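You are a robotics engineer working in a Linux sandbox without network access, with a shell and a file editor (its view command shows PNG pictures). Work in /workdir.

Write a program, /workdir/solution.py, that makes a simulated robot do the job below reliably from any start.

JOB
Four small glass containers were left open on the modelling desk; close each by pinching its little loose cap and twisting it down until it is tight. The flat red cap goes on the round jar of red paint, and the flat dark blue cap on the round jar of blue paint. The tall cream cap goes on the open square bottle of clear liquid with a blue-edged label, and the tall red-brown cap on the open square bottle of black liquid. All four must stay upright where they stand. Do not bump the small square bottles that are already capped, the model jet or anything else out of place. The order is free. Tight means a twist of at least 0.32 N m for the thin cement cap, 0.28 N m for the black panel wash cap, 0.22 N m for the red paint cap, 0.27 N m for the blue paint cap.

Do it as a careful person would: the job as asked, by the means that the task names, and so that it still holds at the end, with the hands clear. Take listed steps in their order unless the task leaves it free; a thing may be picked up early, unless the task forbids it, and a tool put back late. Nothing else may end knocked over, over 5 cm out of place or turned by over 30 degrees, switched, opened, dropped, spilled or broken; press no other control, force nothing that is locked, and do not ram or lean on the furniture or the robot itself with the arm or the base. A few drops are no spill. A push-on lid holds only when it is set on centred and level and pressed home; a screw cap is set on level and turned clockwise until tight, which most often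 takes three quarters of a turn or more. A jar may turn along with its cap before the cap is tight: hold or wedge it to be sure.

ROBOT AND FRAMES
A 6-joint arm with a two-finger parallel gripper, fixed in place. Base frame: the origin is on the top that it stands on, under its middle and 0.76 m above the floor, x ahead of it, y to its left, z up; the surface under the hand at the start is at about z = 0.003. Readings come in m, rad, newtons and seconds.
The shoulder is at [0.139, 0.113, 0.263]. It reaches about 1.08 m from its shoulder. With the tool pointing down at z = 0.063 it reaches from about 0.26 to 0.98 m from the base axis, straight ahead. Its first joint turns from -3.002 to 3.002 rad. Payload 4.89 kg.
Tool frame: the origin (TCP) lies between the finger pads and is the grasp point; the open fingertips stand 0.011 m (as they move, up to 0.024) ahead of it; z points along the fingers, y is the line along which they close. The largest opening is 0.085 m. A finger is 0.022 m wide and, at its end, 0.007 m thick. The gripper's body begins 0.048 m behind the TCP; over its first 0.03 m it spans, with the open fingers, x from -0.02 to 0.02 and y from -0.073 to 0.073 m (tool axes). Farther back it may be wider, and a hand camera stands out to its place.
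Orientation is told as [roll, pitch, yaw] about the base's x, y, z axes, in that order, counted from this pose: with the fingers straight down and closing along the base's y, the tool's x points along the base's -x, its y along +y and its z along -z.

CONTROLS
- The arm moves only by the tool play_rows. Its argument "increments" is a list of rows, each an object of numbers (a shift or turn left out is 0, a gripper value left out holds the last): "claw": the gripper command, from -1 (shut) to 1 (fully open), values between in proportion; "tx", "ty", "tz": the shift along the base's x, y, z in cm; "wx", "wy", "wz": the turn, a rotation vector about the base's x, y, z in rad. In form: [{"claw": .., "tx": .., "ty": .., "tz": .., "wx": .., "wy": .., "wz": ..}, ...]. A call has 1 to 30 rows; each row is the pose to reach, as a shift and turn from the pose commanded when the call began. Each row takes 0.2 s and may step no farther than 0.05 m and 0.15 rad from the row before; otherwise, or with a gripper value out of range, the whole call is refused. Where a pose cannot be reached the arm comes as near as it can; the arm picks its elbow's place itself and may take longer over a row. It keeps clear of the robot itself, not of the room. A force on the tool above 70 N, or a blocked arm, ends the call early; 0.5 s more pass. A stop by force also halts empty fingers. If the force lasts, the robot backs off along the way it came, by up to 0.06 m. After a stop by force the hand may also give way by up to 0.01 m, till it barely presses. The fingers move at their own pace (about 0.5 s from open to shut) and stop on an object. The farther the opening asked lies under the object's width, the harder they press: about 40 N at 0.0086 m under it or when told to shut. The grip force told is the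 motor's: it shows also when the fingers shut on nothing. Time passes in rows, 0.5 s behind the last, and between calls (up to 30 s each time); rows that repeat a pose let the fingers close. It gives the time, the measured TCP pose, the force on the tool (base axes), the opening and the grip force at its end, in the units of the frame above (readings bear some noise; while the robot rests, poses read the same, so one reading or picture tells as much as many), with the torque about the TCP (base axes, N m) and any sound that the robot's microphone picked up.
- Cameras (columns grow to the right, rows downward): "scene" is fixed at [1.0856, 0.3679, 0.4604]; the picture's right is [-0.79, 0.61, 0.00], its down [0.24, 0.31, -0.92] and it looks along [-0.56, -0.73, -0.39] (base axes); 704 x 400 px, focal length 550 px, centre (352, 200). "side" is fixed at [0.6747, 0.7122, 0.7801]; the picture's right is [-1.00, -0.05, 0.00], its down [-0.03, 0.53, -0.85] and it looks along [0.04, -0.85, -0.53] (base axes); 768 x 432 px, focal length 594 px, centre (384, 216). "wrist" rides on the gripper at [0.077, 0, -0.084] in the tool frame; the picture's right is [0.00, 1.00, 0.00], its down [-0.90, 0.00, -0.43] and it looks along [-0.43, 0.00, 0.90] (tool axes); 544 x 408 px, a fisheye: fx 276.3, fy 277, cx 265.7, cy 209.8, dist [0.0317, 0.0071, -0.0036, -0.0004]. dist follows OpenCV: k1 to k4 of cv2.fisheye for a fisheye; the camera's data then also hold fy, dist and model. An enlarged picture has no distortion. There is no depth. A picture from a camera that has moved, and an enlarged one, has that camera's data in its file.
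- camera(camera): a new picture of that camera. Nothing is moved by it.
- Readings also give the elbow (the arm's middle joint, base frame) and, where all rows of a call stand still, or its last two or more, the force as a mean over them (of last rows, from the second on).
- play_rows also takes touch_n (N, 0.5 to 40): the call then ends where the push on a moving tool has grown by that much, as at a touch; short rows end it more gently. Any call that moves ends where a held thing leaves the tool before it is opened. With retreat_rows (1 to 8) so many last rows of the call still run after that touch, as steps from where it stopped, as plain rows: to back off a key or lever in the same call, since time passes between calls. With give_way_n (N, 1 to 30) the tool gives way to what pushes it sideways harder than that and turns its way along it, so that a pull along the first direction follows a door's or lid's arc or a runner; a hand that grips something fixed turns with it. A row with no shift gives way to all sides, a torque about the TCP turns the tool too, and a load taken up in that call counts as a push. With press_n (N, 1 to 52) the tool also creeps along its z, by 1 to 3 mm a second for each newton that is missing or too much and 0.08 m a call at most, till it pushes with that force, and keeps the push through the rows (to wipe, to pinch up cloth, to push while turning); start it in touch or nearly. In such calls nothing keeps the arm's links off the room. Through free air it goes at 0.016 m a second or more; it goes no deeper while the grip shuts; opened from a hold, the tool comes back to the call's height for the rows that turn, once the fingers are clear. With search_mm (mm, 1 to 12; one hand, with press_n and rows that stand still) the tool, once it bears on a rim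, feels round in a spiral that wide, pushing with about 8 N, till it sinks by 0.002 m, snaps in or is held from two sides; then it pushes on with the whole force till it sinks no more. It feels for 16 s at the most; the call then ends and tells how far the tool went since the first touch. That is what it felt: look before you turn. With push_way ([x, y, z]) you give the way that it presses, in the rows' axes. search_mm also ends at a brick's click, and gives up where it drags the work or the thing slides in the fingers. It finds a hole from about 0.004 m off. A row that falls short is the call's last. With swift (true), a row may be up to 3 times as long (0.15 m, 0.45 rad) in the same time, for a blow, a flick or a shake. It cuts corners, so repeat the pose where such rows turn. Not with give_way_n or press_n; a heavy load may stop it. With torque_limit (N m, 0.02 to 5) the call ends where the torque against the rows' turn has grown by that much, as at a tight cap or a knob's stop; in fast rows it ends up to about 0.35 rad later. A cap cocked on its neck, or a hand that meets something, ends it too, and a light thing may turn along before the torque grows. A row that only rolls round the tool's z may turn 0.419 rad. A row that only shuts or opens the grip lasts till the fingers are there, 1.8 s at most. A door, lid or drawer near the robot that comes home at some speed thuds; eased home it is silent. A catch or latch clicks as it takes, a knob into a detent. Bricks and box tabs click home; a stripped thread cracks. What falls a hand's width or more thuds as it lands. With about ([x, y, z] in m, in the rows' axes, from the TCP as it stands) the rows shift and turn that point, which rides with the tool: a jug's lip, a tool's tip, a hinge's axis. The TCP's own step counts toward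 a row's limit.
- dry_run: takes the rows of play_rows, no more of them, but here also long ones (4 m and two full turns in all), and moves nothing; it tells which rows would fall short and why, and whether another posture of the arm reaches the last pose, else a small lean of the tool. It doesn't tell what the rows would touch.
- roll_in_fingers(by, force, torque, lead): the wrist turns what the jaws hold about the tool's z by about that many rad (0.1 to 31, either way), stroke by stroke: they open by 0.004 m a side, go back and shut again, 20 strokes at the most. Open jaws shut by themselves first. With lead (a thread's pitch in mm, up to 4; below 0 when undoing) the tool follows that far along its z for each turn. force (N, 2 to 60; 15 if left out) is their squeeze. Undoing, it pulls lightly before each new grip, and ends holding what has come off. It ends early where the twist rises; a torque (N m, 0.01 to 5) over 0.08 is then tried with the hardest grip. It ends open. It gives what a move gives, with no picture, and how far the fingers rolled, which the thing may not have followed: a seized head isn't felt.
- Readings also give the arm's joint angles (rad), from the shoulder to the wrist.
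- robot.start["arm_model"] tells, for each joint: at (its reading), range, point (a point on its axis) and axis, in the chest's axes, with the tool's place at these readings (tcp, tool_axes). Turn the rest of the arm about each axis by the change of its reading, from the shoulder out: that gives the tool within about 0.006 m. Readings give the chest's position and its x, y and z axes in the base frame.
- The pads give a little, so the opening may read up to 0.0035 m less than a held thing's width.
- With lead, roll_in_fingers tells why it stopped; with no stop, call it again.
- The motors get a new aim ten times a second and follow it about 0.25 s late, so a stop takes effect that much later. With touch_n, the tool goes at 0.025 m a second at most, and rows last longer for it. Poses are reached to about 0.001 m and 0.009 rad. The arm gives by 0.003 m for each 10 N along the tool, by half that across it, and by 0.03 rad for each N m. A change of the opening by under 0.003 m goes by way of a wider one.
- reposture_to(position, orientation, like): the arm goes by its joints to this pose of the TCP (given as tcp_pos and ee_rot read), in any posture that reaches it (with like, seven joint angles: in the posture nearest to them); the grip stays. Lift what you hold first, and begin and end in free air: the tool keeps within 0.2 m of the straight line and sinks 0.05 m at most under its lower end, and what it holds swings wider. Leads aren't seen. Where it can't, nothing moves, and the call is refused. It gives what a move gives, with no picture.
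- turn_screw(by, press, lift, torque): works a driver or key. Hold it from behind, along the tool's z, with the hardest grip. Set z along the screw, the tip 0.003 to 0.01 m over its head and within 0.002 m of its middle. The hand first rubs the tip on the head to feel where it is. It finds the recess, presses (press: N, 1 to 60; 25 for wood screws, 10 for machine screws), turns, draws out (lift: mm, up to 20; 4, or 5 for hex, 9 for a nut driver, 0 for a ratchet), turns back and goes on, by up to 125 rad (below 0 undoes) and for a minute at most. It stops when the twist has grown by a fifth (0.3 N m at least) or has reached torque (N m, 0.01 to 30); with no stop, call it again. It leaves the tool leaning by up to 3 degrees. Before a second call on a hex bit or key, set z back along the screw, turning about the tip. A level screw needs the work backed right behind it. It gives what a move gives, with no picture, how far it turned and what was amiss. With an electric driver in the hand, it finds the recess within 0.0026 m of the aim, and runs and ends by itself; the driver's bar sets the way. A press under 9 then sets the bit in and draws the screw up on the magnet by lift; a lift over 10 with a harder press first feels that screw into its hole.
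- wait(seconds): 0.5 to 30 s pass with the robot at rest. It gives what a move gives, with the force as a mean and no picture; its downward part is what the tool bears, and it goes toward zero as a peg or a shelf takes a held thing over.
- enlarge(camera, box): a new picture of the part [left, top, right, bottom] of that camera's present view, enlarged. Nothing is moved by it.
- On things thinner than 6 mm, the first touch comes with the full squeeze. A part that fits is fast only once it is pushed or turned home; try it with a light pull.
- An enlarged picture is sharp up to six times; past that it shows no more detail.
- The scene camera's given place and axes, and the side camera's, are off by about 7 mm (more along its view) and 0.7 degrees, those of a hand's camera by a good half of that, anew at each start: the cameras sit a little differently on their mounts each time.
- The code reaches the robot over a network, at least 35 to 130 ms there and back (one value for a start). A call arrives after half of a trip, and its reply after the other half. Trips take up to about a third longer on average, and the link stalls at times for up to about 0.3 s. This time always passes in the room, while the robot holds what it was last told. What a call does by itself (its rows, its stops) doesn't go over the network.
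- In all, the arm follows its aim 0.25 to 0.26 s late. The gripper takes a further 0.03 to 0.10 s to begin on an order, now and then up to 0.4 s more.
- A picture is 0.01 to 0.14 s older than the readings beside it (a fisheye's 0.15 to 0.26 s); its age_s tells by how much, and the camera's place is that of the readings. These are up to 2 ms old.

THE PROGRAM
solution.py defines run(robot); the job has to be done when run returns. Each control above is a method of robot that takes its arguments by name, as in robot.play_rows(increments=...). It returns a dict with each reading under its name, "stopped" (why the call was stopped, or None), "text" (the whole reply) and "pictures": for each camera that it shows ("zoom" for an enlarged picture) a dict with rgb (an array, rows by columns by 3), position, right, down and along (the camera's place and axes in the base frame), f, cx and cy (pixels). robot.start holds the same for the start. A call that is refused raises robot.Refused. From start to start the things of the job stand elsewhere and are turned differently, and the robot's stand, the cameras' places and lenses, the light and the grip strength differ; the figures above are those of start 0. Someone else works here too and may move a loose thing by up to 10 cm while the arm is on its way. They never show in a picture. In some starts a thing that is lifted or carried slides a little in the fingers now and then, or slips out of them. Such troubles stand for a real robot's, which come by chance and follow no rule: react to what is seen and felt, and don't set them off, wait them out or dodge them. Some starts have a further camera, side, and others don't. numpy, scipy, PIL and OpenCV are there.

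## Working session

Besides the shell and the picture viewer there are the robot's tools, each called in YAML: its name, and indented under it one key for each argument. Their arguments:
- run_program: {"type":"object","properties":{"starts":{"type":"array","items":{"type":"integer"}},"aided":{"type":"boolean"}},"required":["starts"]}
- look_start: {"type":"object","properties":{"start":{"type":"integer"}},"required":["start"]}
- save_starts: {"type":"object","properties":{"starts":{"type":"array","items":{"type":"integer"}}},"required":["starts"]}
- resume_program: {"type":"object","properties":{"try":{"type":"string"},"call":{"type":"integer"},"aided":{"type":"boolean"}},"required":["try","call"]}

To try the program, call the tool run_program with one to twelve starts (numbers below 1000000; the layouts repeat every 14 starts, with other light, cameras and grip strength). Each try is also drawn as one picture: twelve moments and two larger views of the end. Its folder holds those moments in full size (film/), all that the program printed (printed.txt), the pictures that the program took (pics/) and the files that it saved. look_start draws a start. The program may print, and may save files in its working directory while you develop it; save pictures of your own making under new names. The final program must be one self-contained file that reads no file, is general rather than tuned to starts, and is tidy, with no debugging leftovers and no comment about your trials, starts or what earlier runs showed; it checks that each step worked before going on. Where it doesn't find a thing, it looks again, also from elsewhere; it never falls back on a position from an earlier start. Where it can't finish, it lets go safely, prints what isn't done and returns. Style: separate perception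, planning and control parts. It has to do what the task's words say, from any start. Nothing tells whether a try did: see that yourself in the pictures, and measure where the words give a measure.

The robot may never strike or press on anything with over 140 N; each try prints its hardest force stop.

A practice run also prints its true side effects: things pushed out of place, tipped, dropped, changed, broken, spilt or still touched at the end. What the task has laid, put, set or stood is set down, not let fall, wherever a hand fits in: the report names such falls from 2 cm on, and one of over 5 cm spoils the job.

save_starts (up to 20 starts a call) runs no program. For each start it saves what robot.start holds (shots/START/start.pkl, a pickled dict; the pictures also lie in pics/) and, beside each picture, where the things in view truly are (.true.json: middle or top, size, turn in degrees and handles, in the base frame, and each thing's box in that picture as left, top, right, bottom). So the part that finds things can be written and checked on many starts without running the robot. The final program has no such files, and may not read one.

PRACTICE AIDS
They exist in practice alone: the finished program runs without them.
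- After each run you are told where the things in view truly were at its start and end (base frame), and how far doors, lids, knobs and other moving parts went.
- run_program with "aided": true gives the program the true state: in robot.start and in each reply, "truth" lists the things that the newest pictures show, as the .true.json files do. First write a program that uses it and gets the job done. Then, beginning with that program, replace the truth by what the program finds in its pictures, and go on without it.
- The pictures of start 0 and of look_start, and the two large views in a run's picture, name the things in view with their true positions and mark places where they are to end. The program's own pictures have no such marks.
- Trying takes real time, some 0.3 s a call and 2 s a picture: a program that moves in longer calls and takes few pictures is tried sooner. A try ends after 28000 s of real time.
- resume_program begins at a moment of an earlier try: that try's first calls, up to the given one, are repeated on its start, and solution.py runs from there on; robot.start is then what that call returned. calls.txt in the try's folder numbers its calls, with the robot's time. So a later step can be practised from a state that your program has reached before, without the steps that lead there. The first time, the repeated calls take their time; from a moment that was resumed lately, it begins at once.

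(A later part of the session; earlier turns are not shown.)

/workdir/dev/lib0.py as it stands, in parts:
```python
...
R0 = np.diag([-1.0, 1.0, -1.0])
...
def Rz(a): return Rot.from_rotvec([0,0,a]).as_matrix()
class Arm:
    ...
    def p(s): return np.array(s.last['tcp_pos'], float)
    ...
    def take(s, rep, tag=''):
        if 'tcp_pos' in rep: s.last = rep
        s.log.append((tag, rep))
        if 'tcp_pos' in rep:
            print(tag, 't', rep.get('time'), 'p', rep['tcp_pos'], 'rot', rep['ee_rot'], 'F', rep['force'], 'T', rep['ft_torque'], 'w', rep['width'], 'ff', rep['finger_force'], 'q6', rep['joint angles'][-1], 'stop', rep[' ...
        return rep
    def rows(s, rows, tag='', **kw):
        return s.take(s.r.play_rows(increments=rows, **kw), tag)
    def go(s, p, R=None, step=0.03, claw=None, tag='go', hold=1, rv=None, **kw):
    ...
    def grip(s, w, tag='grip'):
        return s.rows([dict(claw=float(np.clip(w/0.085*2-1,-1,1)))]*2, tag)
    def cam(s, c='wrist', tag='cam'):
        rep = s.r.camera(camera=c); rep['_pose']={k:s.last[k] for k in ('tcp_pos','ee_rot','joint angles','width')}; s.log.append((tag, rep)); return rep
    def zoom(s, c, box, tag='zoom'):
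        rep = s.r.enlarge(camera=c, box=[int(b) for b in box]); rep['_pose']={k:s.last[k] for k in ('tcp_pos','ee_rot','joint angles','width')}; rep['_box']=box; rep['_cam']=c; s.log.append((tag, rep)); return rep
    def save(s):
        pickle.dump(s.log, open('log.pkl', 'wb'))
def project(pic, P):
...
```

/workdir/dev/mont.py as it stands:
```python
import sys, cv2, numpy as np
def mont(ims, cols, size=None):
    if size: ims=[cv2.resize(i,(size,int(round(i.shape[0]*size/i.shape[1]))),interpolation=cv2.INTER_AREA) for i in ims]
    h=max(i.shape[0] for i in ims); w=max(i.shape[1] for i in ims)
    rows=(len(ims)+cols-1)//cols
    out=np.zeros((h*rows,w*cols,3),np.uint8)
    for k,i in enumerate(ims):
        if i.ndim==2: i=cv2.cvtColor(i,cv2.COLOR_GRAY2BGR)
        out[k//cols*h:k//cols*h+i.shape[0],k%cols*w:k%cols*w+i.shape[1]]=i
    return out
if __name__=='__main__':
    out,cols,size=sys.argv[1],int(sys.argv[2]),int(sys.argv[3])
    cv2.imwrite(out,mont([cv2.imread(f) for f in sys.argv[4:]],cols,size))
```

View /workdir/tmp/a.png

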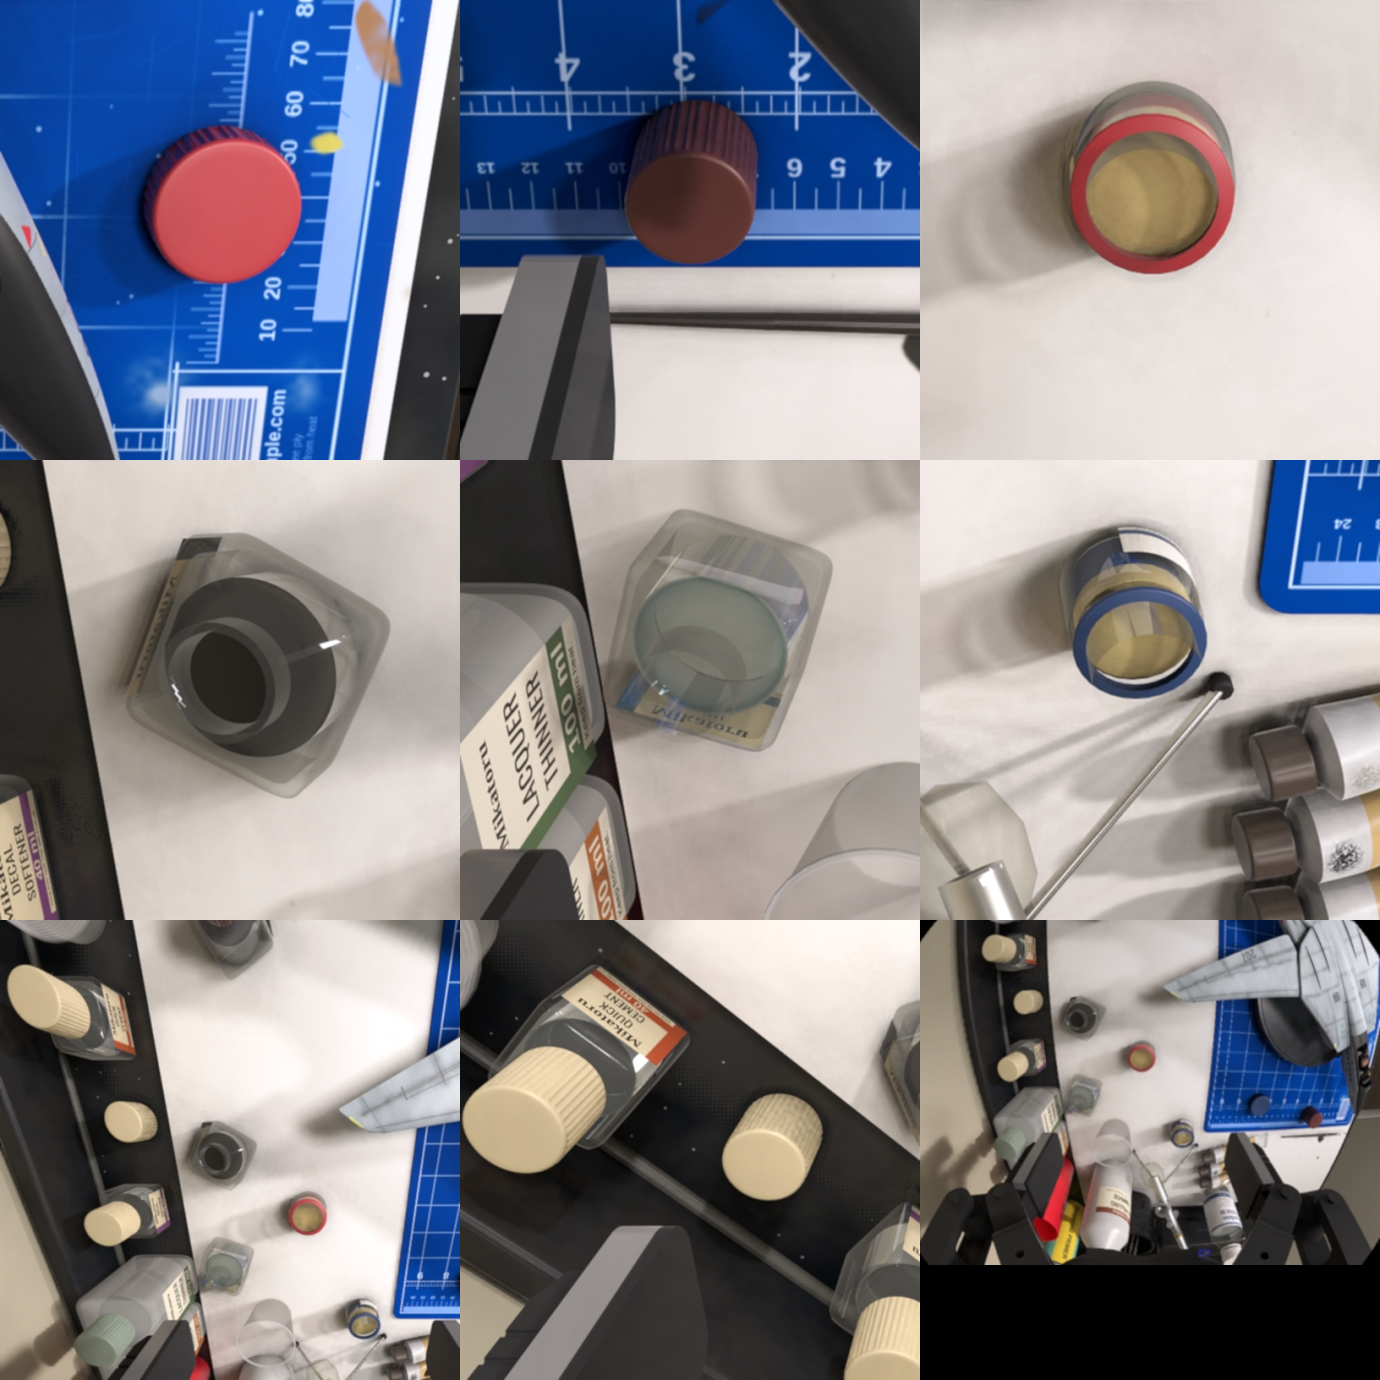

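```bash
cd /workdir; cat > dev/e2.py <<'EOF'
def run(robot):
    a = Arm(robot)
    try:
        st = robot.start
        def zoom_at(c, P, half, tag):
            pic = st['pictures'][c] if c!='wrist' else a.cam('wrist')['pictures']['wrist']
            u = project(pic, P)[0]
            return a.zoom(c, [u[0]-half, u[1]-half*0.75, u[0]+half, u[1]+half*0.75], tag)
        def truth(*names):
            for c in ('side','wrist'):
                for t in a.cam(c).get('truth',[]):
                    if any(n in t['name'] for n in names): print('    ',c,t)
        a.go([0.68,0.0,0.22], R0)
        al=np.array(st['pictures']['scene']['along']); y0=np.arctan2(al[1],al[0])+np.pi
        for yaw,w in ((y0,0.085),(y0,0.03),(y0-np.pi/2,0.03),(y0-np.pi,0.045)):
            a.go([0.68,0.0,0.22], Rz(yaw)@R0); a.grip(w)
            zoom_at('scene',a.p+[0,0,0.06],130,'hand')
        Rg=Rz(np.radians(-60))@R0
        a.go([0.8,-0.04,0.15], Rg); a.grip(0.045)
        a.go([0.8,-0.04,0.06], Rg, step=0.02)
        a.go([0.8,-0.04,0.031], Rg, step=0.01, touch_n=5)
        a.grip(0.0)
        truth('red paint')
        a.go([0.8,-0.04,0.17], Rg, step=0.02)
        zoom_at('wrist',a.p+[0,0,-0.015],60,'held')
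        Rg=Rz(np.radians(90))@R0
        a.go([0.782,-0.384,0.17], Rg)
        a.go([0.782,-0.384,0.08], Rg, step=0.02)
        a.go([0.782,-0.384,0.078], Rg)
        truth('red paint')
        zoom_at('wrist',a.p+[0,0,-0.025],60,'above')
        rep=a.go([0.782,-0.384,0.05], Rg, step=0.003, touch_n=4); print(rep['text'])
        truth('red paint')
        zoom_at('wrist',a.p+[0,0,-0.025],60,'on')
        for k in range(12):
            rep=a.rows([dict(wz=-0.1*i) for i in (1,2,3,4,4,4)],'turn',press_n=10, torque_limit=0.3)
            truth('red paint')
            if rep['stopped']: print(rep['text']); break
        zoom_at('wrist',a.p+[0,0,-0.025],60,'end')
    finally:
        a.save()
EOF
cat dev/lib0.py dev/e2.py > solution.py
```

```text
(no output)
```

run_program:
  starts: [2]
  aided: true

```text
start 2: the program ran to its end; ended at 65 s after 73 calls; force stops 0; side effects: red paint/cap is still touched; picture: runs/003_start2/film.png
truly, at the start (base frame, m): black panel wash middle [0.735, -0.45, 0.028], turned -29.0 degrees; thin cement middle [0.831, -0.459, 0.028], turned 71.0 degrees; red paint jar middle [0.782, -0.384, 0.024], turned 73.0 degrees; blue paint jar middle [0.89, -0.33, 0.024], turned 180.0 degrees; grey panel wash middle [0.6, -0.43, 0.028], turned -150.0 degrees; port wing middle [0.567, -0.087, 0.072], turned -138.0 degrees; cockpit canopy middle [0.64, -0.044, 0.012], turned 172.0 degrees; missile pylon middle [0.72, -0.105, 0.031], turned -136.0 degrees; red paint cap middle [0.8, -0.04, 0.012], turned 180.0 degrees; port wheel middle [0.613, -0.144, 0.035], turned -150.0 degrees; desk lamp shade middle [0.395, -0.19, 0.283], turned to 0.0 degrees (shut 0.0, open 45.0); model jet middle [0.686, -0.159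, 0.075], turned -150.0 degrees; port tailplane middle [0.519, -0.177, 0.061], turned to 0.0 degrees (shut 0.0, open 16.0); work mat middle [0.679, -0.148, 0.004], turned 180.0 degrees; turntable plate middle [0.697, -0.162, 0.02], turned to -0.0 degrees (shut 0.0, open 360.0); paint turntable middle [0.697, -0.162, 0.009], turned -180.0 degrees
truly, at the end (base frame, m): black panel wash middle [0.735, -0.45, 0.028], turned -29.0 degrees; thin cement middle [0.831, -0.459, 0.028], turned 71.0 degrees; red paint jar middle [0.784, -0.384, 0.024], turned 47.0 degrees; blue paint jar middle [0.89, -0.33, 0.024], turned 180.0 degrees; grey panel wash middle [0.6, -0.43, 0.028], turned -150.0 degrees; red paint cap middle [0.784, -0.384, 0.043], turned 49.0 degrees; mixing cup middle [0.895, -0.423, 0.028], turned 180.0 degrees; starboard wing middle [0.69, -0.298, 0.072], turned 18.0 degrees; decal softener cap middle [0.78, -0.53, 0.053], turned -180.0 degrees; decal softener middle [0.78, -0.53, 0.025], turned 180.0 degrees; lacquer thinner middle [0.85, -0.526, 0.05], turned 180.0 degrees; thin cement cap middle [0.711, -0.52, 0.013], turned -180.0 degrees; lacquer thinner cap middle [0.85, -0.526, 0.103], turned -180.0 degrees; airbrush stand middle [0.967, -0.35, 0.039], turned -180.0 degrees; blue paint cap middle [0.85, -0.22, 0.012], turned 180.0 degrees; airbrush cleaner middle [0.902, -0.526, 0.05], turned 180.0 degrees
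truly, parts that move: desk lamp shade turns from 0 (shut) to 45 (open) degrees: 0 at the start, 0 to 0 on the way, 0 at the end; port tailplane turns from 0 (shut) to 16 (open) degrees: 0 at the start, 0 to 0 on the way, 0 at the end; turntable plate turns from 0 (shut) to 360 (open) degrees: -0 at the start, -0 to -0 on the way, -0 at the end; starboard wing spar turns from 48 (shut) to 0 (open) degrees: 0 at the start, 0 to 0 on the way, 0 at the end
 'tilt': 1, 'foot_top_z': [0.003, 0.045]}
     wrist {'name': 'red paint cap', 'centre': [0.784, -0.384, 0.044], 'size': [0.031, 0.031, 0.013], 'yaw': 118.0, 'tilt': 1, 'foot_top_z': [0.037, 0.051]}
turn t 60.0 p [0.7832, -0.3841, 0.0616] rot [0.007, 0.004, -2.431] F [-0.3, 0.5, 9.6] T [0.08, -0.05, 0.02] w 0.0303 ff 32.6 q6 1.778 stop None []
     side {'name': 'red paint jar', 'centre': [0.783, -0.384, 0.024], 'size': [0.032, 0.032, 0.042], 'yaw': 50.0, 'tilt': 1, 'foot_top_z': [0.003, 0.045]}
     side {'name': 'red paint cap', 'centre': [0.783, -0.384, 0.044], 'size': [0.031, 0.031, 0.013], 'yaw': 95.0, 'tilt': 1, 'foot_top_z': [0.037, 0.051]}
     wrist {'name': 'red paint jar', 'centre': [0.783, -0.384, 0.024], 'size': [0.032, 0.032, 0.042], 'yaw': 50.0, 'tilt': 1, 'foot_top_z': [0.003, 0.045]}
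     wrist {'name': 'red paint cap', 'centre': [0.783, -0.384, 0.044], 'size': [0.031, 0.031, 0.013], 'yaw': 95.0, 'tilt': 1, 'foot_top_z': [0.037, 0.051]}
turn t 62.1 p [0.7835, -0.3844, 0.0614] rot [0.0, 0.003, -2.826] F [-1.4, 0.8, 10.8] T [0.04, -0.02, 0.01] w 0.0303 ff 33.0 q6 2.173 stop None []
     side {'name': 'red paint jar', 'centre': [0.784, -0.384, 0.024], 'size': [0.032, 0.032, 0.042], 'yaw': 49.0, 'tilt': 1, 'foot_top_z': [0.003, 0.045]}
     side {'name': 'red paint cap', 'centre': [0.784, -0.384, 0.043], 'size': [0.031, 0.031, 0.013], 'yaw': 72.0, 'tilt': 1, 'foot_top_z': [0.037, 0.05]}
     wrist {'name': 'red paint jar', 'centre': [0.784, -0.384, 0.024], 'size': [0.032, 0.032, 0.042], 'yaw': 49.0, 'tilt': 1, 'foot_top_z': [0.003, 0.045]}
     wrist {'name': 'red paint cap', 'centre': [0.784, -0.384, 0.043], 'size': [0.031, 0.031, 0.013], 'yaw': 72.0, 'tilt': 1, 'foot_top_z': [0.037, 0.05]}
turn t 64.2 p [0.7836, -0.384, 0.0612] rot [0.004, 0.002, 3.052] F [-1.2, 1.6, 10.6] T [0.05, -0.04, 0.01] w 0.0303 ff 32.8 q6 2.578 stop None []
     side {'name': 'red paint jar', 'centre': [0.784, -0.384, 0.024], 'size': [0.032, 0.032, 0.042], 'yaw': 47.0, 'tilt': 1, 'foot_top_z': [0.003, 0.045]}
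     side {'name': 'red paint cap', 'centre': [0.784, -0.384, 0.043], 'size': [0.031, 0.031, 0.013], 'yaw': 49.0, 'tilt': 1, 'foot_top_z': [0.036, 0.05]}
     wrist {'name': 'red paint jar', 'centre': [0.784, -0.384, 0.024], 'size': [0.032, 0.032, 0.042], 'yaw': 47.0, 'tilt': 1, 'foot_top_z': [0.003, 0.045]}
     wrist {'name': 'red paint cap', 'centre': [0.784, -0.384, 0.043], 'size': [0.031, 0.031, 0.013], 'yaw': 49.0, 'tilt': 1, 'foot_top_z': [0.036, 0.05]}
```

```bash
cd /workdir/runs/003_start2; grep -v "wrist {" printed.txt | sed -e "s/'size.*'yaw/yaw/" -e "s/'name': //" -e "s/'centre': //" -e "s/'foot_top_z'://" | cut -c1-170 | tail -n +10 | grep -v "^chest\|^elbow"; cd /workdir; python3 dev/mont.py tmp/a.png 4 400 runs/003_start2/pics/*zoom.png; ls runs/003_start2/pics/*zoom.png
```

```text
go t 19.8 p [0.7992, -0.0401, 0.1499] rot [-0.002, -0.003, -1.044] F [0.0, -1.3, 0.4] T [0.01, 0.02, -0.01] w 0.0452 ff 0.0 q6 0.81 stop None []
grip t 20.8 p [0.7993, -0.0399, 0.1501] rot [-0.002, -0.005, -1.046] F [1.1, -0.2, 0.7] T [-0.06, 0.01, 0.0] w 0.0452 ff 0.0 q6 0.812 stop None []
go t 22.6 p [0.8005, -0.0408, 0.059] rot [0.002, 0.009, -1.046] F [-0.3, 0.0, -0.2] T [-0.03, 0.0, -0.01] w 0.0452 ff 0.0 q6 0.806 stop None []
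go t 24.6 p [0.8002, -0.0394, 0.0312] rot [-0.004, -0.003, -1.045] F [-0.7, 0.0, 0.1] T [0.02, -0.01, 0.02] w 0.0452 ff 0.0 q6 0.812 stop None []
grip t 26.0 p [0.8002, -0.0394, 0.0311] rot [-0.004, -0.003, -1.045] F [-0.1, 0.1, -0.1] T [0.02, 0.01, 0.03] w 0.0303 ff 32.8 q6 0.812 stop None []
     side {'red paint jar', [0.782, -0.384, 0.024], yaw': 73.0, 'tilt': 0,  [0.003, 0.045]}
     side {'red paint cap', [0.8, -0.04, 0.012], yaw': 180.0, 'tilt': 1,  [0.005, 0.019]}
go t 28.5 p [0.7997, -0.04, 0.1705] rot [0.002, 0.0, -1.046] F [0.1, -0.8, 0.3] T [-0.05, 0.06, 0.03] w 0.0303 ff 32.7 q6 0.81 stop None []
go t 33.4 p [0.7826, -0.3845, 0.1706] rot [0.002, -0.002, 1.567] F [1.2, -0.6, 0.4] T [0.01, -0.03, 0.03] w 0.0303 ff 32.9 q6 -2.22 stop None []
go t 35.2 p [0.7815, -0.3839, 0.0803] rot [-0.004, 0.004, 1.574] F [0.3, 0.5, 0.4] T [0.01, 0.03, 0.0] w 0.0303 ff 33.1 q6 -2.229 stop None []
go t 36.2 p [0.782, -0.3841, 0.0781] rot [0.004, -0.002, 1.566] F [-0.1, 0.8, -0.2] T [0.0, -0.03, 0.02] w 0.0303 ff 33.2 q6 -2.22 stop None []
     side {'red paint jar', [0.782, -0.384, 0.024], yaw': 73.0, 'tilt': 0,  [0.003, 0.045]}
     side {'red paint cap', [0.782, -0.384, 0.06], yaw': -36.0, 'tilt': 1,  [0.053, 0.067]}
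go t 38.9 p [0.7825, -0.3833, 0.0641] rot [0.004, -0.002, 1.566] F [0.0, -0.2, 0.4] T [-0.01, 0.02, 0.03] w 0.0303 ff 33.0 q6 -2.218 stop stopped in row 7: the force on t
time: 38.9
tcp_pos: [0.7825, -0.3833, 0.0641]
ee_rot: [0.004, -0.002, 1.566]
force: [0.0, -0.2, 0.4]
ft_torque: [-0.01, 0.02, 0.03]
width: 0.0303
finger_force: 33.0
joint angles: [-0.653, 1.012, 0.0, 1.04, 2.049, 1.571, -2.218]
joints allow a turn about the tool's z of: [5.236, -0.698]
stopped in row 7: the force on the tool changed by as much as was asked; the commanded pose now lies on the row's line, as far along as the tool got
     side {'red paint jar', [0.782, -0.383, 0.024], yaw': 73.0, 'tilt': 1,  [0.003, 0.046]}
     side {'red paint cap', [0.782, -0.384, 0.046], yaw': -36.0, 'tilt': 1,  [0.039, 0.053]}
turn t 41.2 p [0.7837, -0.3841, 0.0639] rot [-0.005, 0.004, 1.171] F [0.2, -0.3, 8.6] T [-0.05, 0.08, -0.01] w 0.0303 ff 32.8 q6 -1.822 stop None []
     side {'red paint jar', [0.784, -0.384, 0.024], yaw': 64.0, 'tilt': 1,  [0.003, 0.046]}
     side {'red paint cap', [0.784, -0.384, 0.046], yaw': -59.0, 'tilt': 1,  [0.039, 0.053]}
turn t 43.3 p [0.7836, -0.384, 0.0636] rot [-0.005, 0.003, 0.776] F [0.2, 0.6, 11.1] T [-0.01, 0.1, 0.01] w 0.0303 ff 32.8 q6 -1.428 stop None []
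     side {'red paint jar', [0.784, -0.384, 0.024], yaw': 62.0, 'tilt': 1,  [0.003, 0.045]}
     side {'red paint cap', [0.783, -0.384, 0.046], yaw': -81.0, 'tilt': 1,  [0.039, 0.053]}
turn t 45.4 p [0.7837, -0.3844, 0.0634] rot [-0.002, 0.002, 0.372] F [-0.3, 0.2, 9.5] T [0.03, 0.08, 0.01] w 0.0303 ff 32.8 q6 -1.025 stop None []
     side {'red paint jar', [0.784, -0.384, 0.024], yaw': 61.0, 'tilt': 1,  [0.003, 0.045]}
     side {'red paint cap', [0.783, -0.385, 0.045], yaw': -104.0, 'tilt': 1,  [0.039, 0.052]}
turn t 47.5 p [0.7836, -0.3844, 0.0633] rot [-0.003, -0.002, -0.028] F [-0.8, 0.6, 10.4] T [0.07, 0.17, -0.01] w 0.0303 ff 32.8 q6 -0.623 stop None []
     side {'red paint jar', [0.784, -0.385, 0.024], yaw': 59.0, 'tilt': 1,  [0.003, 0.046]}
     side {'red paint cap', [0.783, -0.384, 0.045], yaw': -127.0, 'tilt': 1,  [0.038, 0.052]}
turn t 49.6 p [0.7835, -0.3843, 0.063] rot [-0.004, -0.005, -0.431] F [-1.2, 0.5, 8.7] T [0.03, 0.1, 0.02] w 0.0303 ff 33.0 q6 -0.222 stop None []
     side {'red paint jar', [0.784, -0.385, 0.024], yaw': 58.0, 'tilt': 1,  [0.003, 0.046]}
     side {'red paint cap', [0.783, -0.384, 0.045], yaw': -150.0, 'tilt': 1,  [0.038, 0.052]}
turn t 51.7 p [0.7833, -0.3843, 0.0628] rot [0.0, -0.007, -0.829] F [1.1, -0.7, 10.7] T [0.04, 0.0, -0.02] w 0.0303 ff 32.8 q6 0.176 stop None []
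     side {'red paint jar', [0.784, -0.385, 0.024], yaw': 57.0, 'tilt': 1,  [0.003, 0.046]}
     side {'red paint cap', [0.783, -0.384, 0.045], yaw': -173.0, 'tilt': 2,  [0.038, 0.052]}
turn t 53.8 p [0.7834, -0.3846, 0.0623] rot [0.002, -0.003, -1.231] F [-1.3, -0.6, 10.7] T [0.13, 0.08, 0.04] w 0.0303 ff 32.8 q6 0.578 stop None []
     side {'red paint jar', [0.783, -0.385, 0.024], yaw': 55.0, 'tilt': 1,  [0.003, 0.046]}
     side {'red paint cap', [0.783, -0.384, 0.045], yaw': 164.0, 'tilt': 1,  [0.038, 0.051]}
turn t 55.9 p [0.7835, -0.3845, 0.0621] rot [0.004, -0.002, -1.63] F [-1.5, -0.4, 11.3] T [0.02, 0.13, -0.01] w 0.0303 ff 32.9 q6 0.977 stop None []
     side {'red paint jar', [0.784, -0.385, 0.024], yaw': 54.0, 'tilt': 1,  [0.003, 0.045]}
     side {'red paint cap', [0.784, -0.384, 0.044], yaw': 141.0, 'tilt': 1,  [0.037, 0.051]}
turn t 58.0 p [0.7835, -0.3843, 0.0618] rot [0.005, -0.003, -2.03] F [0.3, 0.9, 11.0] T [0.13, 0.01, 0.0] w 0.0303 ff 32.8 q6 1.379 stop None []
     side {'red paint jar', [0.783, -0.384, 0.024], yaw': 53.0, 'tilt': 1,  [0.003, 0.045]}
     side {'red paint cap', [0.784, -0.384, 0.044], yaw': 118.0, 'tilt': 1,  [0.037, 0.051]}
turn t 60.0 p [0.7832, -0.3841, 0.0616] rot [0.007, 0.004, -2.431] F [-0.3, 0.5, 9.6] T [0.08, -0.05, 0.02] w 0.0303 ff 32.6 q6 1.778 stop None []
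     side {'red paint jar', [0.783, -0.384, 0.024], yaw': 50.0, 'tilt': 1,  [0.003, 0.045]}
     side {'red paint cap', [0.783, -0.384, 0.044], yaw': 95.0, 'tilt': 1,  [0.037, 0.051]}
turn t 62.1 p [0.7835, -0.3844, 0.0614] rot [0.0, 0.003, -2.826] F [-1.4, 0.8, 10.8] T [0.04, -0.02, 0.01] w 0.0303 ff 33.0 q6 2.173 stop None []
     side {'red paint jar', [0.784, -0.384, 0.024], yaw': 49.0, 'tilt': 1,  [0.003, 0.045]}
     side {'red paint cap', [0.784, -0.384, 0.043], yaw': 72.0, 'tilt': 1,  [0.037, 0.05]}
turn t 64.2 p [0.7836, -0.384, 0.0612] rot [0.004, 0.002, 3.052] F [-1.2, 1.6, 10.6] T [0.05, -0.04, 0.01] w 0.0303 ff 32.8 q6 2.578 stop None []
     side {'red paint jar', [0.784, -0.384, 0.024], yaw': 47.0, 'tilt': 1,  [0.003, 0.045]}
     side {'red paint cap', [0.784, -0.384, 0.043], yaw': 49.0, 'tilt': 1,  [0.036, 0.05]}
runs/003_start2/pics/005_zoom.png
runs/003_start2/pics/008_zoom.png
runs/003_start2/pics/012_zoom.png
runs/003_start2/pics/016_zoom.png
runs/003_start2/pics/028_zoom.png
runs/003_start2/pics/036_zoom.png
runs/003_start2/pics/041_zoom.png
runs/003_start2/pics/083_zoom.png
```

View /workdir/tmp/a.png

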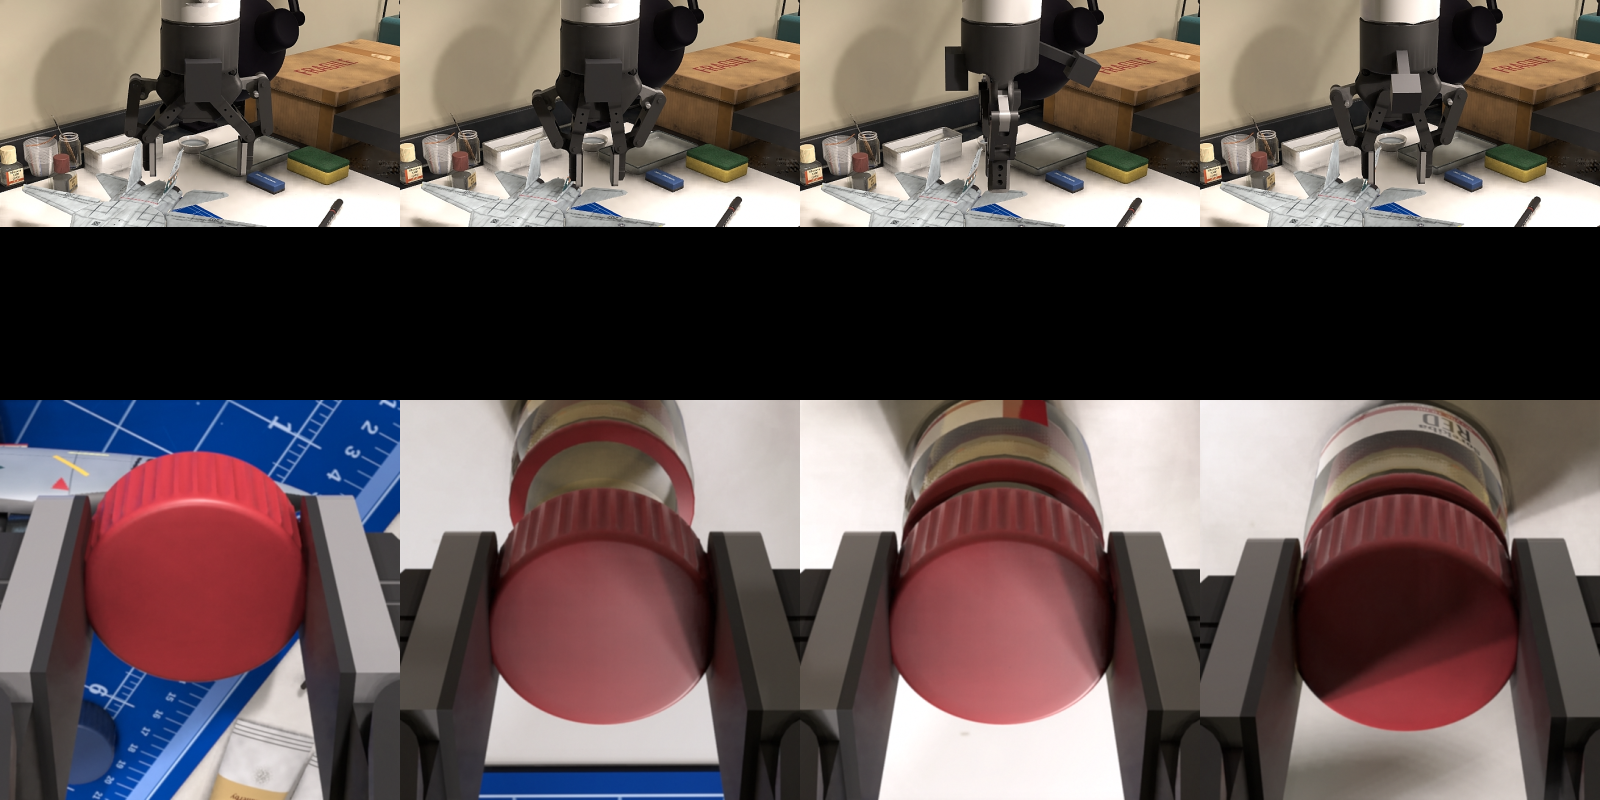

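```bash
cd /workdir; tail -3 runs/003_start2/calls.txt; cat >> dev/lib0.py <<'EOF'
def truth_of(a, *names, cams=('side',)):
    for c in cams:
        for t in a.cam(c).get('truth',[]):
            if any(n in t['name'] for n in names): print('      ',t['name'],t['centre'],'yaw',t.get('yaw'),'tilt',t.get('tilt'),t.get('foot_top_z'))
EOF
cat > dev/e3.py <<'EOF'
def run(robot):
    a = Arm(robot)
    try:
        a.take(robot.wait(seconds=0.5),'wait')
        a.grip(0.04)
        truth_of(a,'red paint')
        a.rows([dict(wz=0.4*i) for i in list(range(1,11))+[10]],'back')
        a.grip(0.0)
        truth_of(a,'red paint')
        a.rows([dict()]*6,'press',press_n=45)
        truth_of(a,'red paint')
        for k in range(14):
            rep=a.rows([dict(wz=-0.075*i) for i in (1,2,3,4,4,4,4)],'turn',press_n=45, torque_limit=0.4)
            truth_of(a,'red paint')
            if rep['stopped']: print(rep['text']); break
        a.take(robot.wait(seconds=1),'wait')
        a.grip(0.04)
        a.go(a.p+[0,0,0.1])
        truth_of(a,'red paint')
    finally:
        a.save()
EOF
cat dev/lib0.py dev/e3.py > solution.py
```

```text
71 64.5 s camera
72 64.6 s camera
73 64.8 s enlarge
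```

resume_program:
  try: "003_start2"
  call: 73
  aided: true

```text
start 2: the program ran to its end; ended at 117 s after 40 calls; force stops 0; side effects: none; picture: runs/004_start2/film.png
truly, at the start (base frame, m): black panel wash middle [0.735, -0.45, 0.028], turned -29.0 degrees; thin cement middle [0.831, -0.459, 0.028], turned 71.0 degrees; red paint jar middle [0.782, -0.384, 0.024], turned 73.0 degrees; blue paint jar middle [0.89, -0.33, 0.024], turned 180.0 degrees; grey panel wash middle [0.6, -0.43, 0.028], turned -150.0 degrees; port wing middle [0.567, -0.087, 0.072], turned -138.0 degrees; cockpit canopy middle [0.64, -0.044, 0.012], turned 172.0 degrees; missile pylon middle [0.72, -0.105, 0.031], turned -136.0 degrees; red paint cap middle [0.8, -0.04, 0.012], turned 180.0 degrees; port wheel middle [0.613, -0.144, 0.035], turned -150.0 degrees; desk lamp shade middle [0.395, -0.19, 0.283], turned to 0.0 degrees (shut 0.0, open 45.0); model jet middle [0.686, -0.159, 0.075], turned -150.0 degrees; port tailplane middle [0.519, -0.177, 0.061], turned to 0.0 degrees (shut 0.0, open 16.0); work mat middle [0.679, -0.148, 0.004], turned 180.0 degrees; turntable plate middle [0.697, -0.162, 0.02], turned to -0.0 degrees (shut 0.0, open 360.0); paint turntable middle [0.697, -0.162, 0.009], turned -180.0 degrees
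truly, at the end (base frame, m): black panel wash middle [0.735, -0.45, 0.028], turned -29.0 degrees; thin cement middle [0.831, -0.459, 0.028], turned 71.0 degrees; red paint jar middle [0.787, -0.388, 0.024], turned -169.0 degrees; blue paint jar middle [0.89, -0.33, 0.024], turned 180.0 degrees; grey panel wash middle [0.6, -0.43, 0.028], turned -150.0 degrees; red paint cap middle [0.787, -0.388, 0.043], turned 166.0 degrees; starboard wing middle [0.69, -0.298, 0.072], turned 18.0 degrees; mixing cup middle [0.895, -0.423, 0.028], turned 180.0 degrees; lacquer thinner cap middle [0.85, -0.526, 0.103], turned -180.0 degrees; decal softener cap middle [0.78, -0.53, 0.053], turned -180.0 degrees; lacquer thinner middle [0.85, -0.526, 0.05], turned 180.0 degrees; decal softener middle [0.78, -0.53, 0.025], turned 180.0 degrees; airbrush stand middle [0.967, -0.35, 0.039], turned -180.0 degrees; thin cement cap middle [0.711, -0.52, 0.013], turned -180.0 degrees; airbrush cleaner cap middle [0.902, -0.526, 0.103], turned -180.0 degrees; grey panel wash cap middle [0.6, -0.43, 0.056], turned -150.0 degrees
truly, parts that move: desk lamp shade turns from 0 (shut) to 45 (open) degrees: 0 at the start, 0 to 0 on the way, 0 at the end; port tailplane turns from 0 (shut) to 16 (open) degrees: 0 at the start, 0 to 0 on the way, 0 at the end; turntable plate turns from 0 (shut) to 360 (open) degrees: -0 at the start, -0 to -0 on the way, -0 at the end
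.024] yaw -66.0 tilt 1 [0.002, 0.045]
       red paint cap [0.787, -0.388, 0.043] yaw -91.0 tilt 1 [0.036, 0.049]
turn t 97.2 p [0.7861, -0.3878, 0.0478] rot [0.023, -0.01, -1.931] F [1.5, -2.3, 45.1] T [-0.07, 0.13, 0.0] w 0.0299 ff 32.9 q6 1.278 stop None []
       red paint jar [0.787, -0.388, 0.024] yaw -83.0 tilt 1 [0.002, 0.045]
       red paint cap [0.786, -0.388, 0.043] yaw -108.0 tilt 1 [0.036, 0.05]
turn t 99.8 p [0.7864, -0.3878, 0.0477] rot [0.019, -0.009, -2.234] F [-2.6, -1.8, 45.1] T [-0.04, 0.32, 0.05] w 0.0299 ff 32.7 q6 1.581 stop None []
       red paint jar [0.787, -0.388, 0.024] yaw -101.0 tilt 1 [0.002, 0.045]
       red paint cap [0.787, -0.388, 0.043] yaw -125.0 tilt 1 [0.036, 0.049]
turn t 102.8 p [0.7862, -0.3879, 0.0477] rot [0.019, -0.005, -2.529] F [-1.8, -1.6, 46.5] T [-0.02, 0.28, -0.02] w 0.03 ff 32.8 q6 1.876 stop None []
       red paint jar [0.787, -0.388, 0.024] yaw -117.0 tilt 1 [0.002, 0.045]
       red paint cap [0.786, -0.388, 0.043] yaw -142.0 tilt 1 [0.036, 0.05]
turn t 105.7 p [0.7861, -0.3878, 0.0477] rot [0.018, 0.003, -2.831] F [-0.3, -4.5, 43.6] T [-0.06, 0.2, 0.0] w 0.03 ff 33.0 q6 2.178 stop None []
       red paint jar [0.787, -0.388, 0.024] yaw -135.0 tilt 1 [0.002, 0.045]
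       red paint cap [0.786, -0.388, 0.043] yaw -160.0 tilt 1 [0.036, 0.05]
turn t 108.3 p [0.786, -0.3876, 0.0477] rot [0.016, 0.01, -3.131] F [-1.6, -3.5, 44.3] T [0.03, 0.3, 0.01] w 0.03 ff 32.8 q6 2.48 stop None []
       red paint jar [0.786, -0.388, 0.024] yaw -152.0 tilt 1 [0.002, 0.045]
       red paint cap [0.786, -0.388, 0.043] yaw -177.0 tilt 1 [0.036, 0.05]
turn t 111.3 p [0.786, -0.3876, 0.0476] rot [0.01, 0.009, 2.855] F [-2.5, -2.7, 46.2] T [0.0, 0.26, -0.01] w 0.03 ff 32.6 q6 2.777 stop None []
       red paint jar [0.786, -0.388, 0.024] yaw -169.0 tilt 1 [0.002, 0.045]
       red paint cap [0.786, -0.388, 0.043] yaw 166.0 tilt 1 [0.036, 0.049]
wait t 113.0 p [0.7862, -0.3873, 0.0476] rot [0.009, 0.01, 2.855] F [-2.3, -1.6, 45.2] T [0.04, 0.24, 0.0] w 0.03 ff 32.4 q6 2.777 stop None []
grip t 115.6 p [0.7862, -0.3874, 0.048] rot [0.009, 0.01, 2.855] F [-0.2, 0.0, 0.7] T [-0.01, -0.01, 0.0] w 0.0402 ff 0.1 q6 2.777 stop None []
go t 117.2 p [0.7807, -0.3818, 0.1214] rot [0.003, -0.004, 2.855] F [-0.6, -0.5, -0.3] T [0.03, -0.01, 0.01] w 0.0402 ff 0.0 q6 2.777 stop None []
       red paint jar [0.787, -0.388, 0.024] yaw -169.0 tilt 0 [0.003, 0.045]
       red paint cap [0.787, -0.388, 0.043] yaw 166.0 tilt 0 [0.036, 0.049]
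```

```bash
cd /workdir/runs/004_start2; head -34 printed.txt | cut -c1-160
```

```text
wait t 65.1 p [0.7835, -0.3841, 0.0592] rot [0.002, -0.002, 3.051] F [0.3, -0.3, 11.1] T [0.01, 0.05, 0.02] w 0.0302 ff 32.9 q6 2.581 stop None []
grip t 66.8 p [0.7834, -0.384, 0.0592] rot [0.0, -0.005, 3.051] F [0.1, -0.4, -0.2] T [0.02, 0.02, 0.0] w 0.0404 ff 0.1 q6 2.58 stop None []
       red paint jar [0.783, -0.384, 0.024] yaw 62.0 tilt 0 [0.003, 0.045]
       red paint cap [0.783, -0.384, 0.043] yaw 49.0 tilt 0 [0.037, 0.05]
back t 69.8 p [0.7822, -0.3837, 0.0531] rot [0.005, -0.005, 0.771] F [-0.5, -0.9, -0.1] T [-0.01, 0.02, -0.02] w 0.0404 ff 0.0 q6 -1.426 stop None []
grip t 71.0 p [0.7822, -0.3837, 0.0533] rot [0.005, -0.005, 0.771] F [0.6, -0.2, 1.2] T [0.01, -0.02, -0.04] w 0.0299 ff 32.6 q6 -1.426 stop None []
       red paint jar [0.782, -0.383, 0.024] yaw 62.0 tilt 0 [0.003, 0.045]
       red paint cap [0.783, -0.383, 0.043] yaw 48.0 tilt 0 [0.037, 0.05]
press t 73.0 p [0.7842, -0.3844, 0.0507] rot [-0.002, -0.007, 0.771] F [-7.1, 5.8, 40.1] T [0.2, 0.17, -0.01] w 0.0299 ff 32.9 q6 -1.426 stop None []
       red paint jar [0.784, -0.384, 0.024] yaw 61.0 tilt 1 [0.002, 0.045]
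       red paint cap [0.784, -0.384, 0.043] yaw 48.0 tilt 1 [0.036, 0.05]
turn t 75.5 p [0.7855, -0.3855, 0.0483] rot [-0.01, -0.007, 0.47] F [-5.2, 3.6, 46.4] T [0.16, 0.28, -0.04] w 0.0299 ff 32.8 q6 -1.121 stop None []
       red paint jar [0.786, -0.386, 0.024] yaw 53.0 tilt 0 [0.003, 0.045]
       red paint cap [0.786, -0.385, 0.043] yaw 30.0 tilt 0 [0.036, 0.049]
turn t 78.5 p [0.7862, -0.3868, 0.048] rot [-0.009, -0.012, 0.167] F [-2.7, 1.4, 45.1] T [0.12, 0.13, 0.0] w 0.0299 ff 32.6 q6 -0.822 stop None []
       red paint jar [0.787, -0.387, 0.024] yaw 36.0 tilt 0 [0.003, 0.045]
       red paint cap [0.787, -0.387, 0.043] yaw 12.0 tilt 0 [0.036, 0.049]
turn t 81.5 p [0.786, -0.387, 0.048] rot [-0.009, -0.021, -0.129] F [-1.0, -1.3, 44.0] T [-0.02, 0.16, -0.01] w 0.0299 ff 33.2 q6 -0.525 stop None []
       red paint jar [0.787, -0.387, 0.024] yaw 19.0 tilt 1 [0.003, 0.045]
       red paint cap [0.786, -0.387, 0.043] yaw -5.0 tilt 1 [0.036, 0.049]
turn t 84.0 p [0.7861, -0.387, 0.0479] rot [-0.004, -0.024, -0.428] F [-0.8, -1.3, 45.3] T [-0.01, 0.08, 0.01] w 0.0299 ff 32.7 q6 -0.225 stop None []
       red paint jar [0.787, -0.387, 0.024] yaw 2.0 tilt 0 [0.003, 0.045]
       red paint cap [0.787, -0.387, 0.043] yaw -22.0 tilt 1 [0.036, 0.049]
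turn t 86.6 p [0.7862, -0.3869, 0.0479] rot [-0.002, -0.023, -0.731] F [-0.8, -1.2, 44.4] T [-0.02, 0.06, 0.03] w 0.0299 ff 32.8 q6 0.08 stop None []
       red paint jar [0.787, -0.387, 0.024] yaw -15.0 tilt 0 [0.003, 0.045]
       red paint cap [0.787, -0.387, 0.043] yaw -39.0 tilt 0 [0.036, 0.049]
turn t 89.6 p [0.7863, -0.3871, 0.0479] rot [0.004, -0.021, -1.031] F [-0.9, -0.7, 45.4] T [-0.03, 0.09, 0.0] w 0.0299 ff 32.5 q6 0.379 stop None []
       red paint jar [0.787, -0.387, 0.024] yaw -32.0 tilt 0 [0.003, 0.045]
       red paint cap [0.787, -0.387, 0.043] yaw -56.0 tilt 0 [0.036, 0.049]
turn t 92.1 p [0.7864, -0.3872, 0.0479] rot [0.012, -0.019, -1.327] F [-1.7, -0.4, 46.3] T [-0.06, 0.18, 0.0] w 0.0299 ff 32.2 q6 0.674 stop None []
       red paint jar [0.787, -0.387, 0.024] yaw -49.0 tilt 1 [0.002, 0.045]
       red paint cap [0.787, -0.387, 0.043] yaw -73.0 tilt 1 [0.036, 0.049]
turn t 94.7 p [0.7865, -0.3875, 0.0479] rot [0.014, -0.018, -1.63] F [-1.3, -0.4, 45.2] T [-0.04, 0.21, -0.01] w 0.0299 ff 33.2 q6 0.979 stop None []
       red paint jar [0.787, -0.388, 0.024] yaw -66.0 tilt 1 [0.002, 0.045]
```

```bash
cd /workdir; cat > dev/e4.py <<'EOF'
def run(robot):
    a = Arm(robot)
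    try:
        a.take(robot.wait(seconds=0.5),'wait')
        truth_of(a,'red paint')
        print(robot.dry_run(increments=[dict(tz=0.1)]))
        for k in range(3):
            a.rows([dict(tz=a.last['force'][2]*0.055)]*3,'relieve')
        a.grip(0.04)
        truth_of(a,'red paint')
        a.rows([dict(wz=0.4*i) for i in list(range(1,14))+[13]],'back')
        a.go([a.p[0],a.p[1],0.0625],R=Rz(a.last['ee_rot'][2])@R0)
        a.grip(0.0)
        truth_of(a,'red paint')
        for F in (15,30,45):
            a.rows([dict()]*8,'press%d'%F,press_n=F)
            truth_of(a,'red paint')
            for lim in (0.05,0.1,0.15,0.2,0.25,0.3,0.35,0.4):
                rep=a.rows([dict(wz=-0.05*i) for i in (1,2,3,4,5)],'turn lim %.2f'%lim, torque_limit=lim)
                truth_of(a,'red paint')
                print('   >>',rep['stopped'])
                if not rep['stopped']: break
        print(rep['text'])
    finally:
        a.save()
EOF
cat dev/lib0.py dev/e4.py > solution.py
```

```text
(no output)
```

resume_program:
  try: "003_start2"
  call: 73
  aided: true

```text
start 2: the program ran to its end; ended at 91 s after 26 calls; force stops 0; side effects: red paint is still touched; red paint/cap is still touched; picture: runs/005_start2/film.png
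truly, at the start (base frame, m): black panel wash middle [0.735, -0.45, 0.028], turned -29.0 degrees; thin cement middle [0.831, -0.459, 0.028], turned 71.0 degrees; red paint jar middle [0.782, -0.384, 0.024], turned 73.0 degrees; blue paint jar middle [0.89, -0.33, 0.024], turned 180.0 degrees; grey panel wash middle [0.6, -0.43, 0.028], turned -150.0 degrees; port wing middle [0.567, -0.087, 0.072], turned -138.0 degrees; cockpit canopy middle [0.64, -0.044, 0.012], turned 172.0 degrees; missile pylon middle [0.72, -0.105, 0.031], turned -136.0 degrees; red paint cap middle [0.8, -0.04, 0.012], turned 180.0 degrees; port wheel middle [0.613, -0.144, 0.035], turned -150.0 degrees; desk lamp shade middle [0.395, -0.19, 0.283], turned to 0.0 degrees (shut 0.0, open 45.0); model jet middle [0.686, -0.159, 0.075], turned -150.0 degrees; port tailplane middle [0.519, -0.177, 0.061], turned to 0.0 degrees (shut 0.0, open 16.0); work mat middle [0.679, -0.148, 0.004], turned 180.0 degrees; turntable plate middle [0.697, -0.162, 0.02], turned to -0.0 degrees (shut 0.0, open 360.0); paint turntable middle [0.697, -0.162, 0.009], turned -180.0 degrees
truly, at the end (base frame, m): black panel wash middle [0.735, -0.45, 0.028], turned -29.0 degrees; thin cement middle [0.831, -0.459, 0.028], turned 71.0 degrees; red paint jar middle [0.786, -0.387, 0.024], turned 46.0 degrees; blue paint jar middle [0.89, -0.33, 0.024], turned 180.0 degrees; grey panel wash middle [0.6, -0.43, 0.028], turned -150.0 degrees; red paint cap middle [0.786, -0.387, 0.043], turned 6.0 degrees; mixing cup middle [0.895, -0.423, 0.028], turned 180.0 degrees; decal softener cap middle [0.78, -0.53, 0.053], turned -180.0 degrees; starboard wing middle [0.69, -0.298, 0.072], turned 18.0 degrees; decal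 softener middle [0.78, -0.53, 0.025], turned 180.0 degrees; lacquer thinner middle [0.85, -0.526, 0.05], turned 180.0 degrees; thin cement cap middle [0.711, -0.52, 0.013], turned -180.0 degrees; airbrush stand middle [0.967, -0.35, 0.039], turned -180.0 degrees; lacquer thinner cap middle [0.85, -0.526, 0.103], turned -180.0 degrees; airbrush cleaner middle [0.902, -0.526, 0.05], turned 180.0 degrees; blue paint cap middle [0.85, -0.22, 0.012], turned 180.0 degrees
truly, parts that move: desk lamp shade turns from 0 (shut) to 45 (open) degrees: 0 at the start, 0 to 0 on the way, 0 at the end; port tailplane turns from 0 (shut) to 16 (open) degrees: 0 at the start, 0 to 0 on the way, 0 at the end; turntable plate turns from 0 (shut) to 360 (open) degrees: -0 at the start, -0 to -0 on the way, -0 at the end
.049]
turn lim 0.05 t 80.6 p [0.783, -0.3845, 0.0623] rot [-0.002, 0.003, 1.721] F [-2.3, 2.2, 14.0] T [0.05, 0.12, -0.05] w 0.0303 ff 32.9 q6 -2.374 stop None []
       red paint jar [0.783, -0.384, 0.024] yaw 61.0 tilt 0 [0.003, 0.045]
       red paint cap [0.783, -0.384, 0.043] yaw 35.0 tilt 0 [0.036, 0.049]
   >> None
press30 t 83.0 p [0.7839, -0.3854, 0.0621] rot [-0.003, 0.007, 1.721] F [-4.3, 2.8, 30.4] T [0.11, 0.22, 0.01] w 0.0303 ff 32.7 q6 -2.372 stop None []
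       red paint jar [0.784, -0.385, 0.024] yaw 61.0 tilt 0 [0.003, 0.045]
       red paint cap [0.784, -0.385, 0.043] yaw 35.0 tilt 0 [0.036, 0.049]
turn lim 0.05 t 85.2 p [0.7846, -0.386, 0.0621] rot [0.002, 0.003, 1.473] F [-3.5, 3.1, 30.2] T [0.08, 0.2, 0.03] w 0.0303 ff 32.7 q6 -2.126 stop None []
       red paint jar [0.785, -0.386, 0.024] yaw 60.0 tilt 1 [0.003, 0.045]
       red paint cap [0.785, -0.386, 0.043] yaw 20.0 tilt 1 [0.036, 0.049]
   >> None
press45 t 87.5 p [0.7856, -0.3866, 0.0484] rot [-0.009, 0.007, 1.473] F [-4.3, 2.4, 43.4] T [0.11, 0.22, 0.01] w 0.0303 ff 32.6 q6 -2.126 stop None []
       red paint jar [0.786, -0.386, 0.024] yaw 60.0 tilt 0 [0.003, 0.045]
       red paint cap [0.786, -0.386, 0.042] yaw 21.0 tilt 0 [0.036, 0.049]
turn lim 0.05 t 88.6 p [0.7859, -0.3869, 0.0485] rot [-0.005, 0.007, 1.468] F [-0.6, 0.5, 5.0] T [-0.01, 0.01, 0.02] w 0.0303 ff 32.2 q6 -2.119 stop stopped in row 2: the torque grew by the amount asked; the commanded pose is now the measured one []
       red paint jar [0.786, -0.386, 0.024] yaw 61.0 tilt 0 [0.003, 0.045]
       red paint cap [0.786, -0.386, 0.043] yaw 20.0 tilt 0 [0.036, 0.049]
   >> stopped in row 2: the torque grew by the amount asked; the commanded pose is now the measured one
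turn lim 0.10 t 90.3 p [0.7858, -0.3872, 0.0486] rot [-0.011, 0.012, 1.215] F [1.4, -0.8, 4.2] T [-0.03, 0.01, 0.03] w 0.0303 ff 32.6 q6 -1.868 stop None []
       red paint jar [0.786, -0.387, 0.024] yaw 46.0 tilt 1 [0.003, 0.045]
       red paint cap [0.786, -0.387, 0.043] yaw 6.0 tilt 0 [0.036, 0.049]
   >> None
time: 90.3
tcp_pos: [0.7858, -0.3872, 0.0486]
ee_rot: [-0.011, 0.012, 1.215]
force: [1.4, -0.8, 4.2]
ft_torque: [-0.03, 0.01, 0.03]
width: 0.0303
finger_force: 32.6
joint angles: [-0.651, 1.037, 0.0, 1.042, 2.093, 1.58, -1.868]
elbow: [0.3571, -0.2141, 0.4786]
joints allow a turn about the tool's z of: [4.887, -1.047]
chest position: [-0.0, -0.0002, 0.2631]
chest axes: [[1.0, 0.0, 0.0001], [0.0, 1.0, -0.0001], [-0.0001, 0.0001, 1.0]]
```

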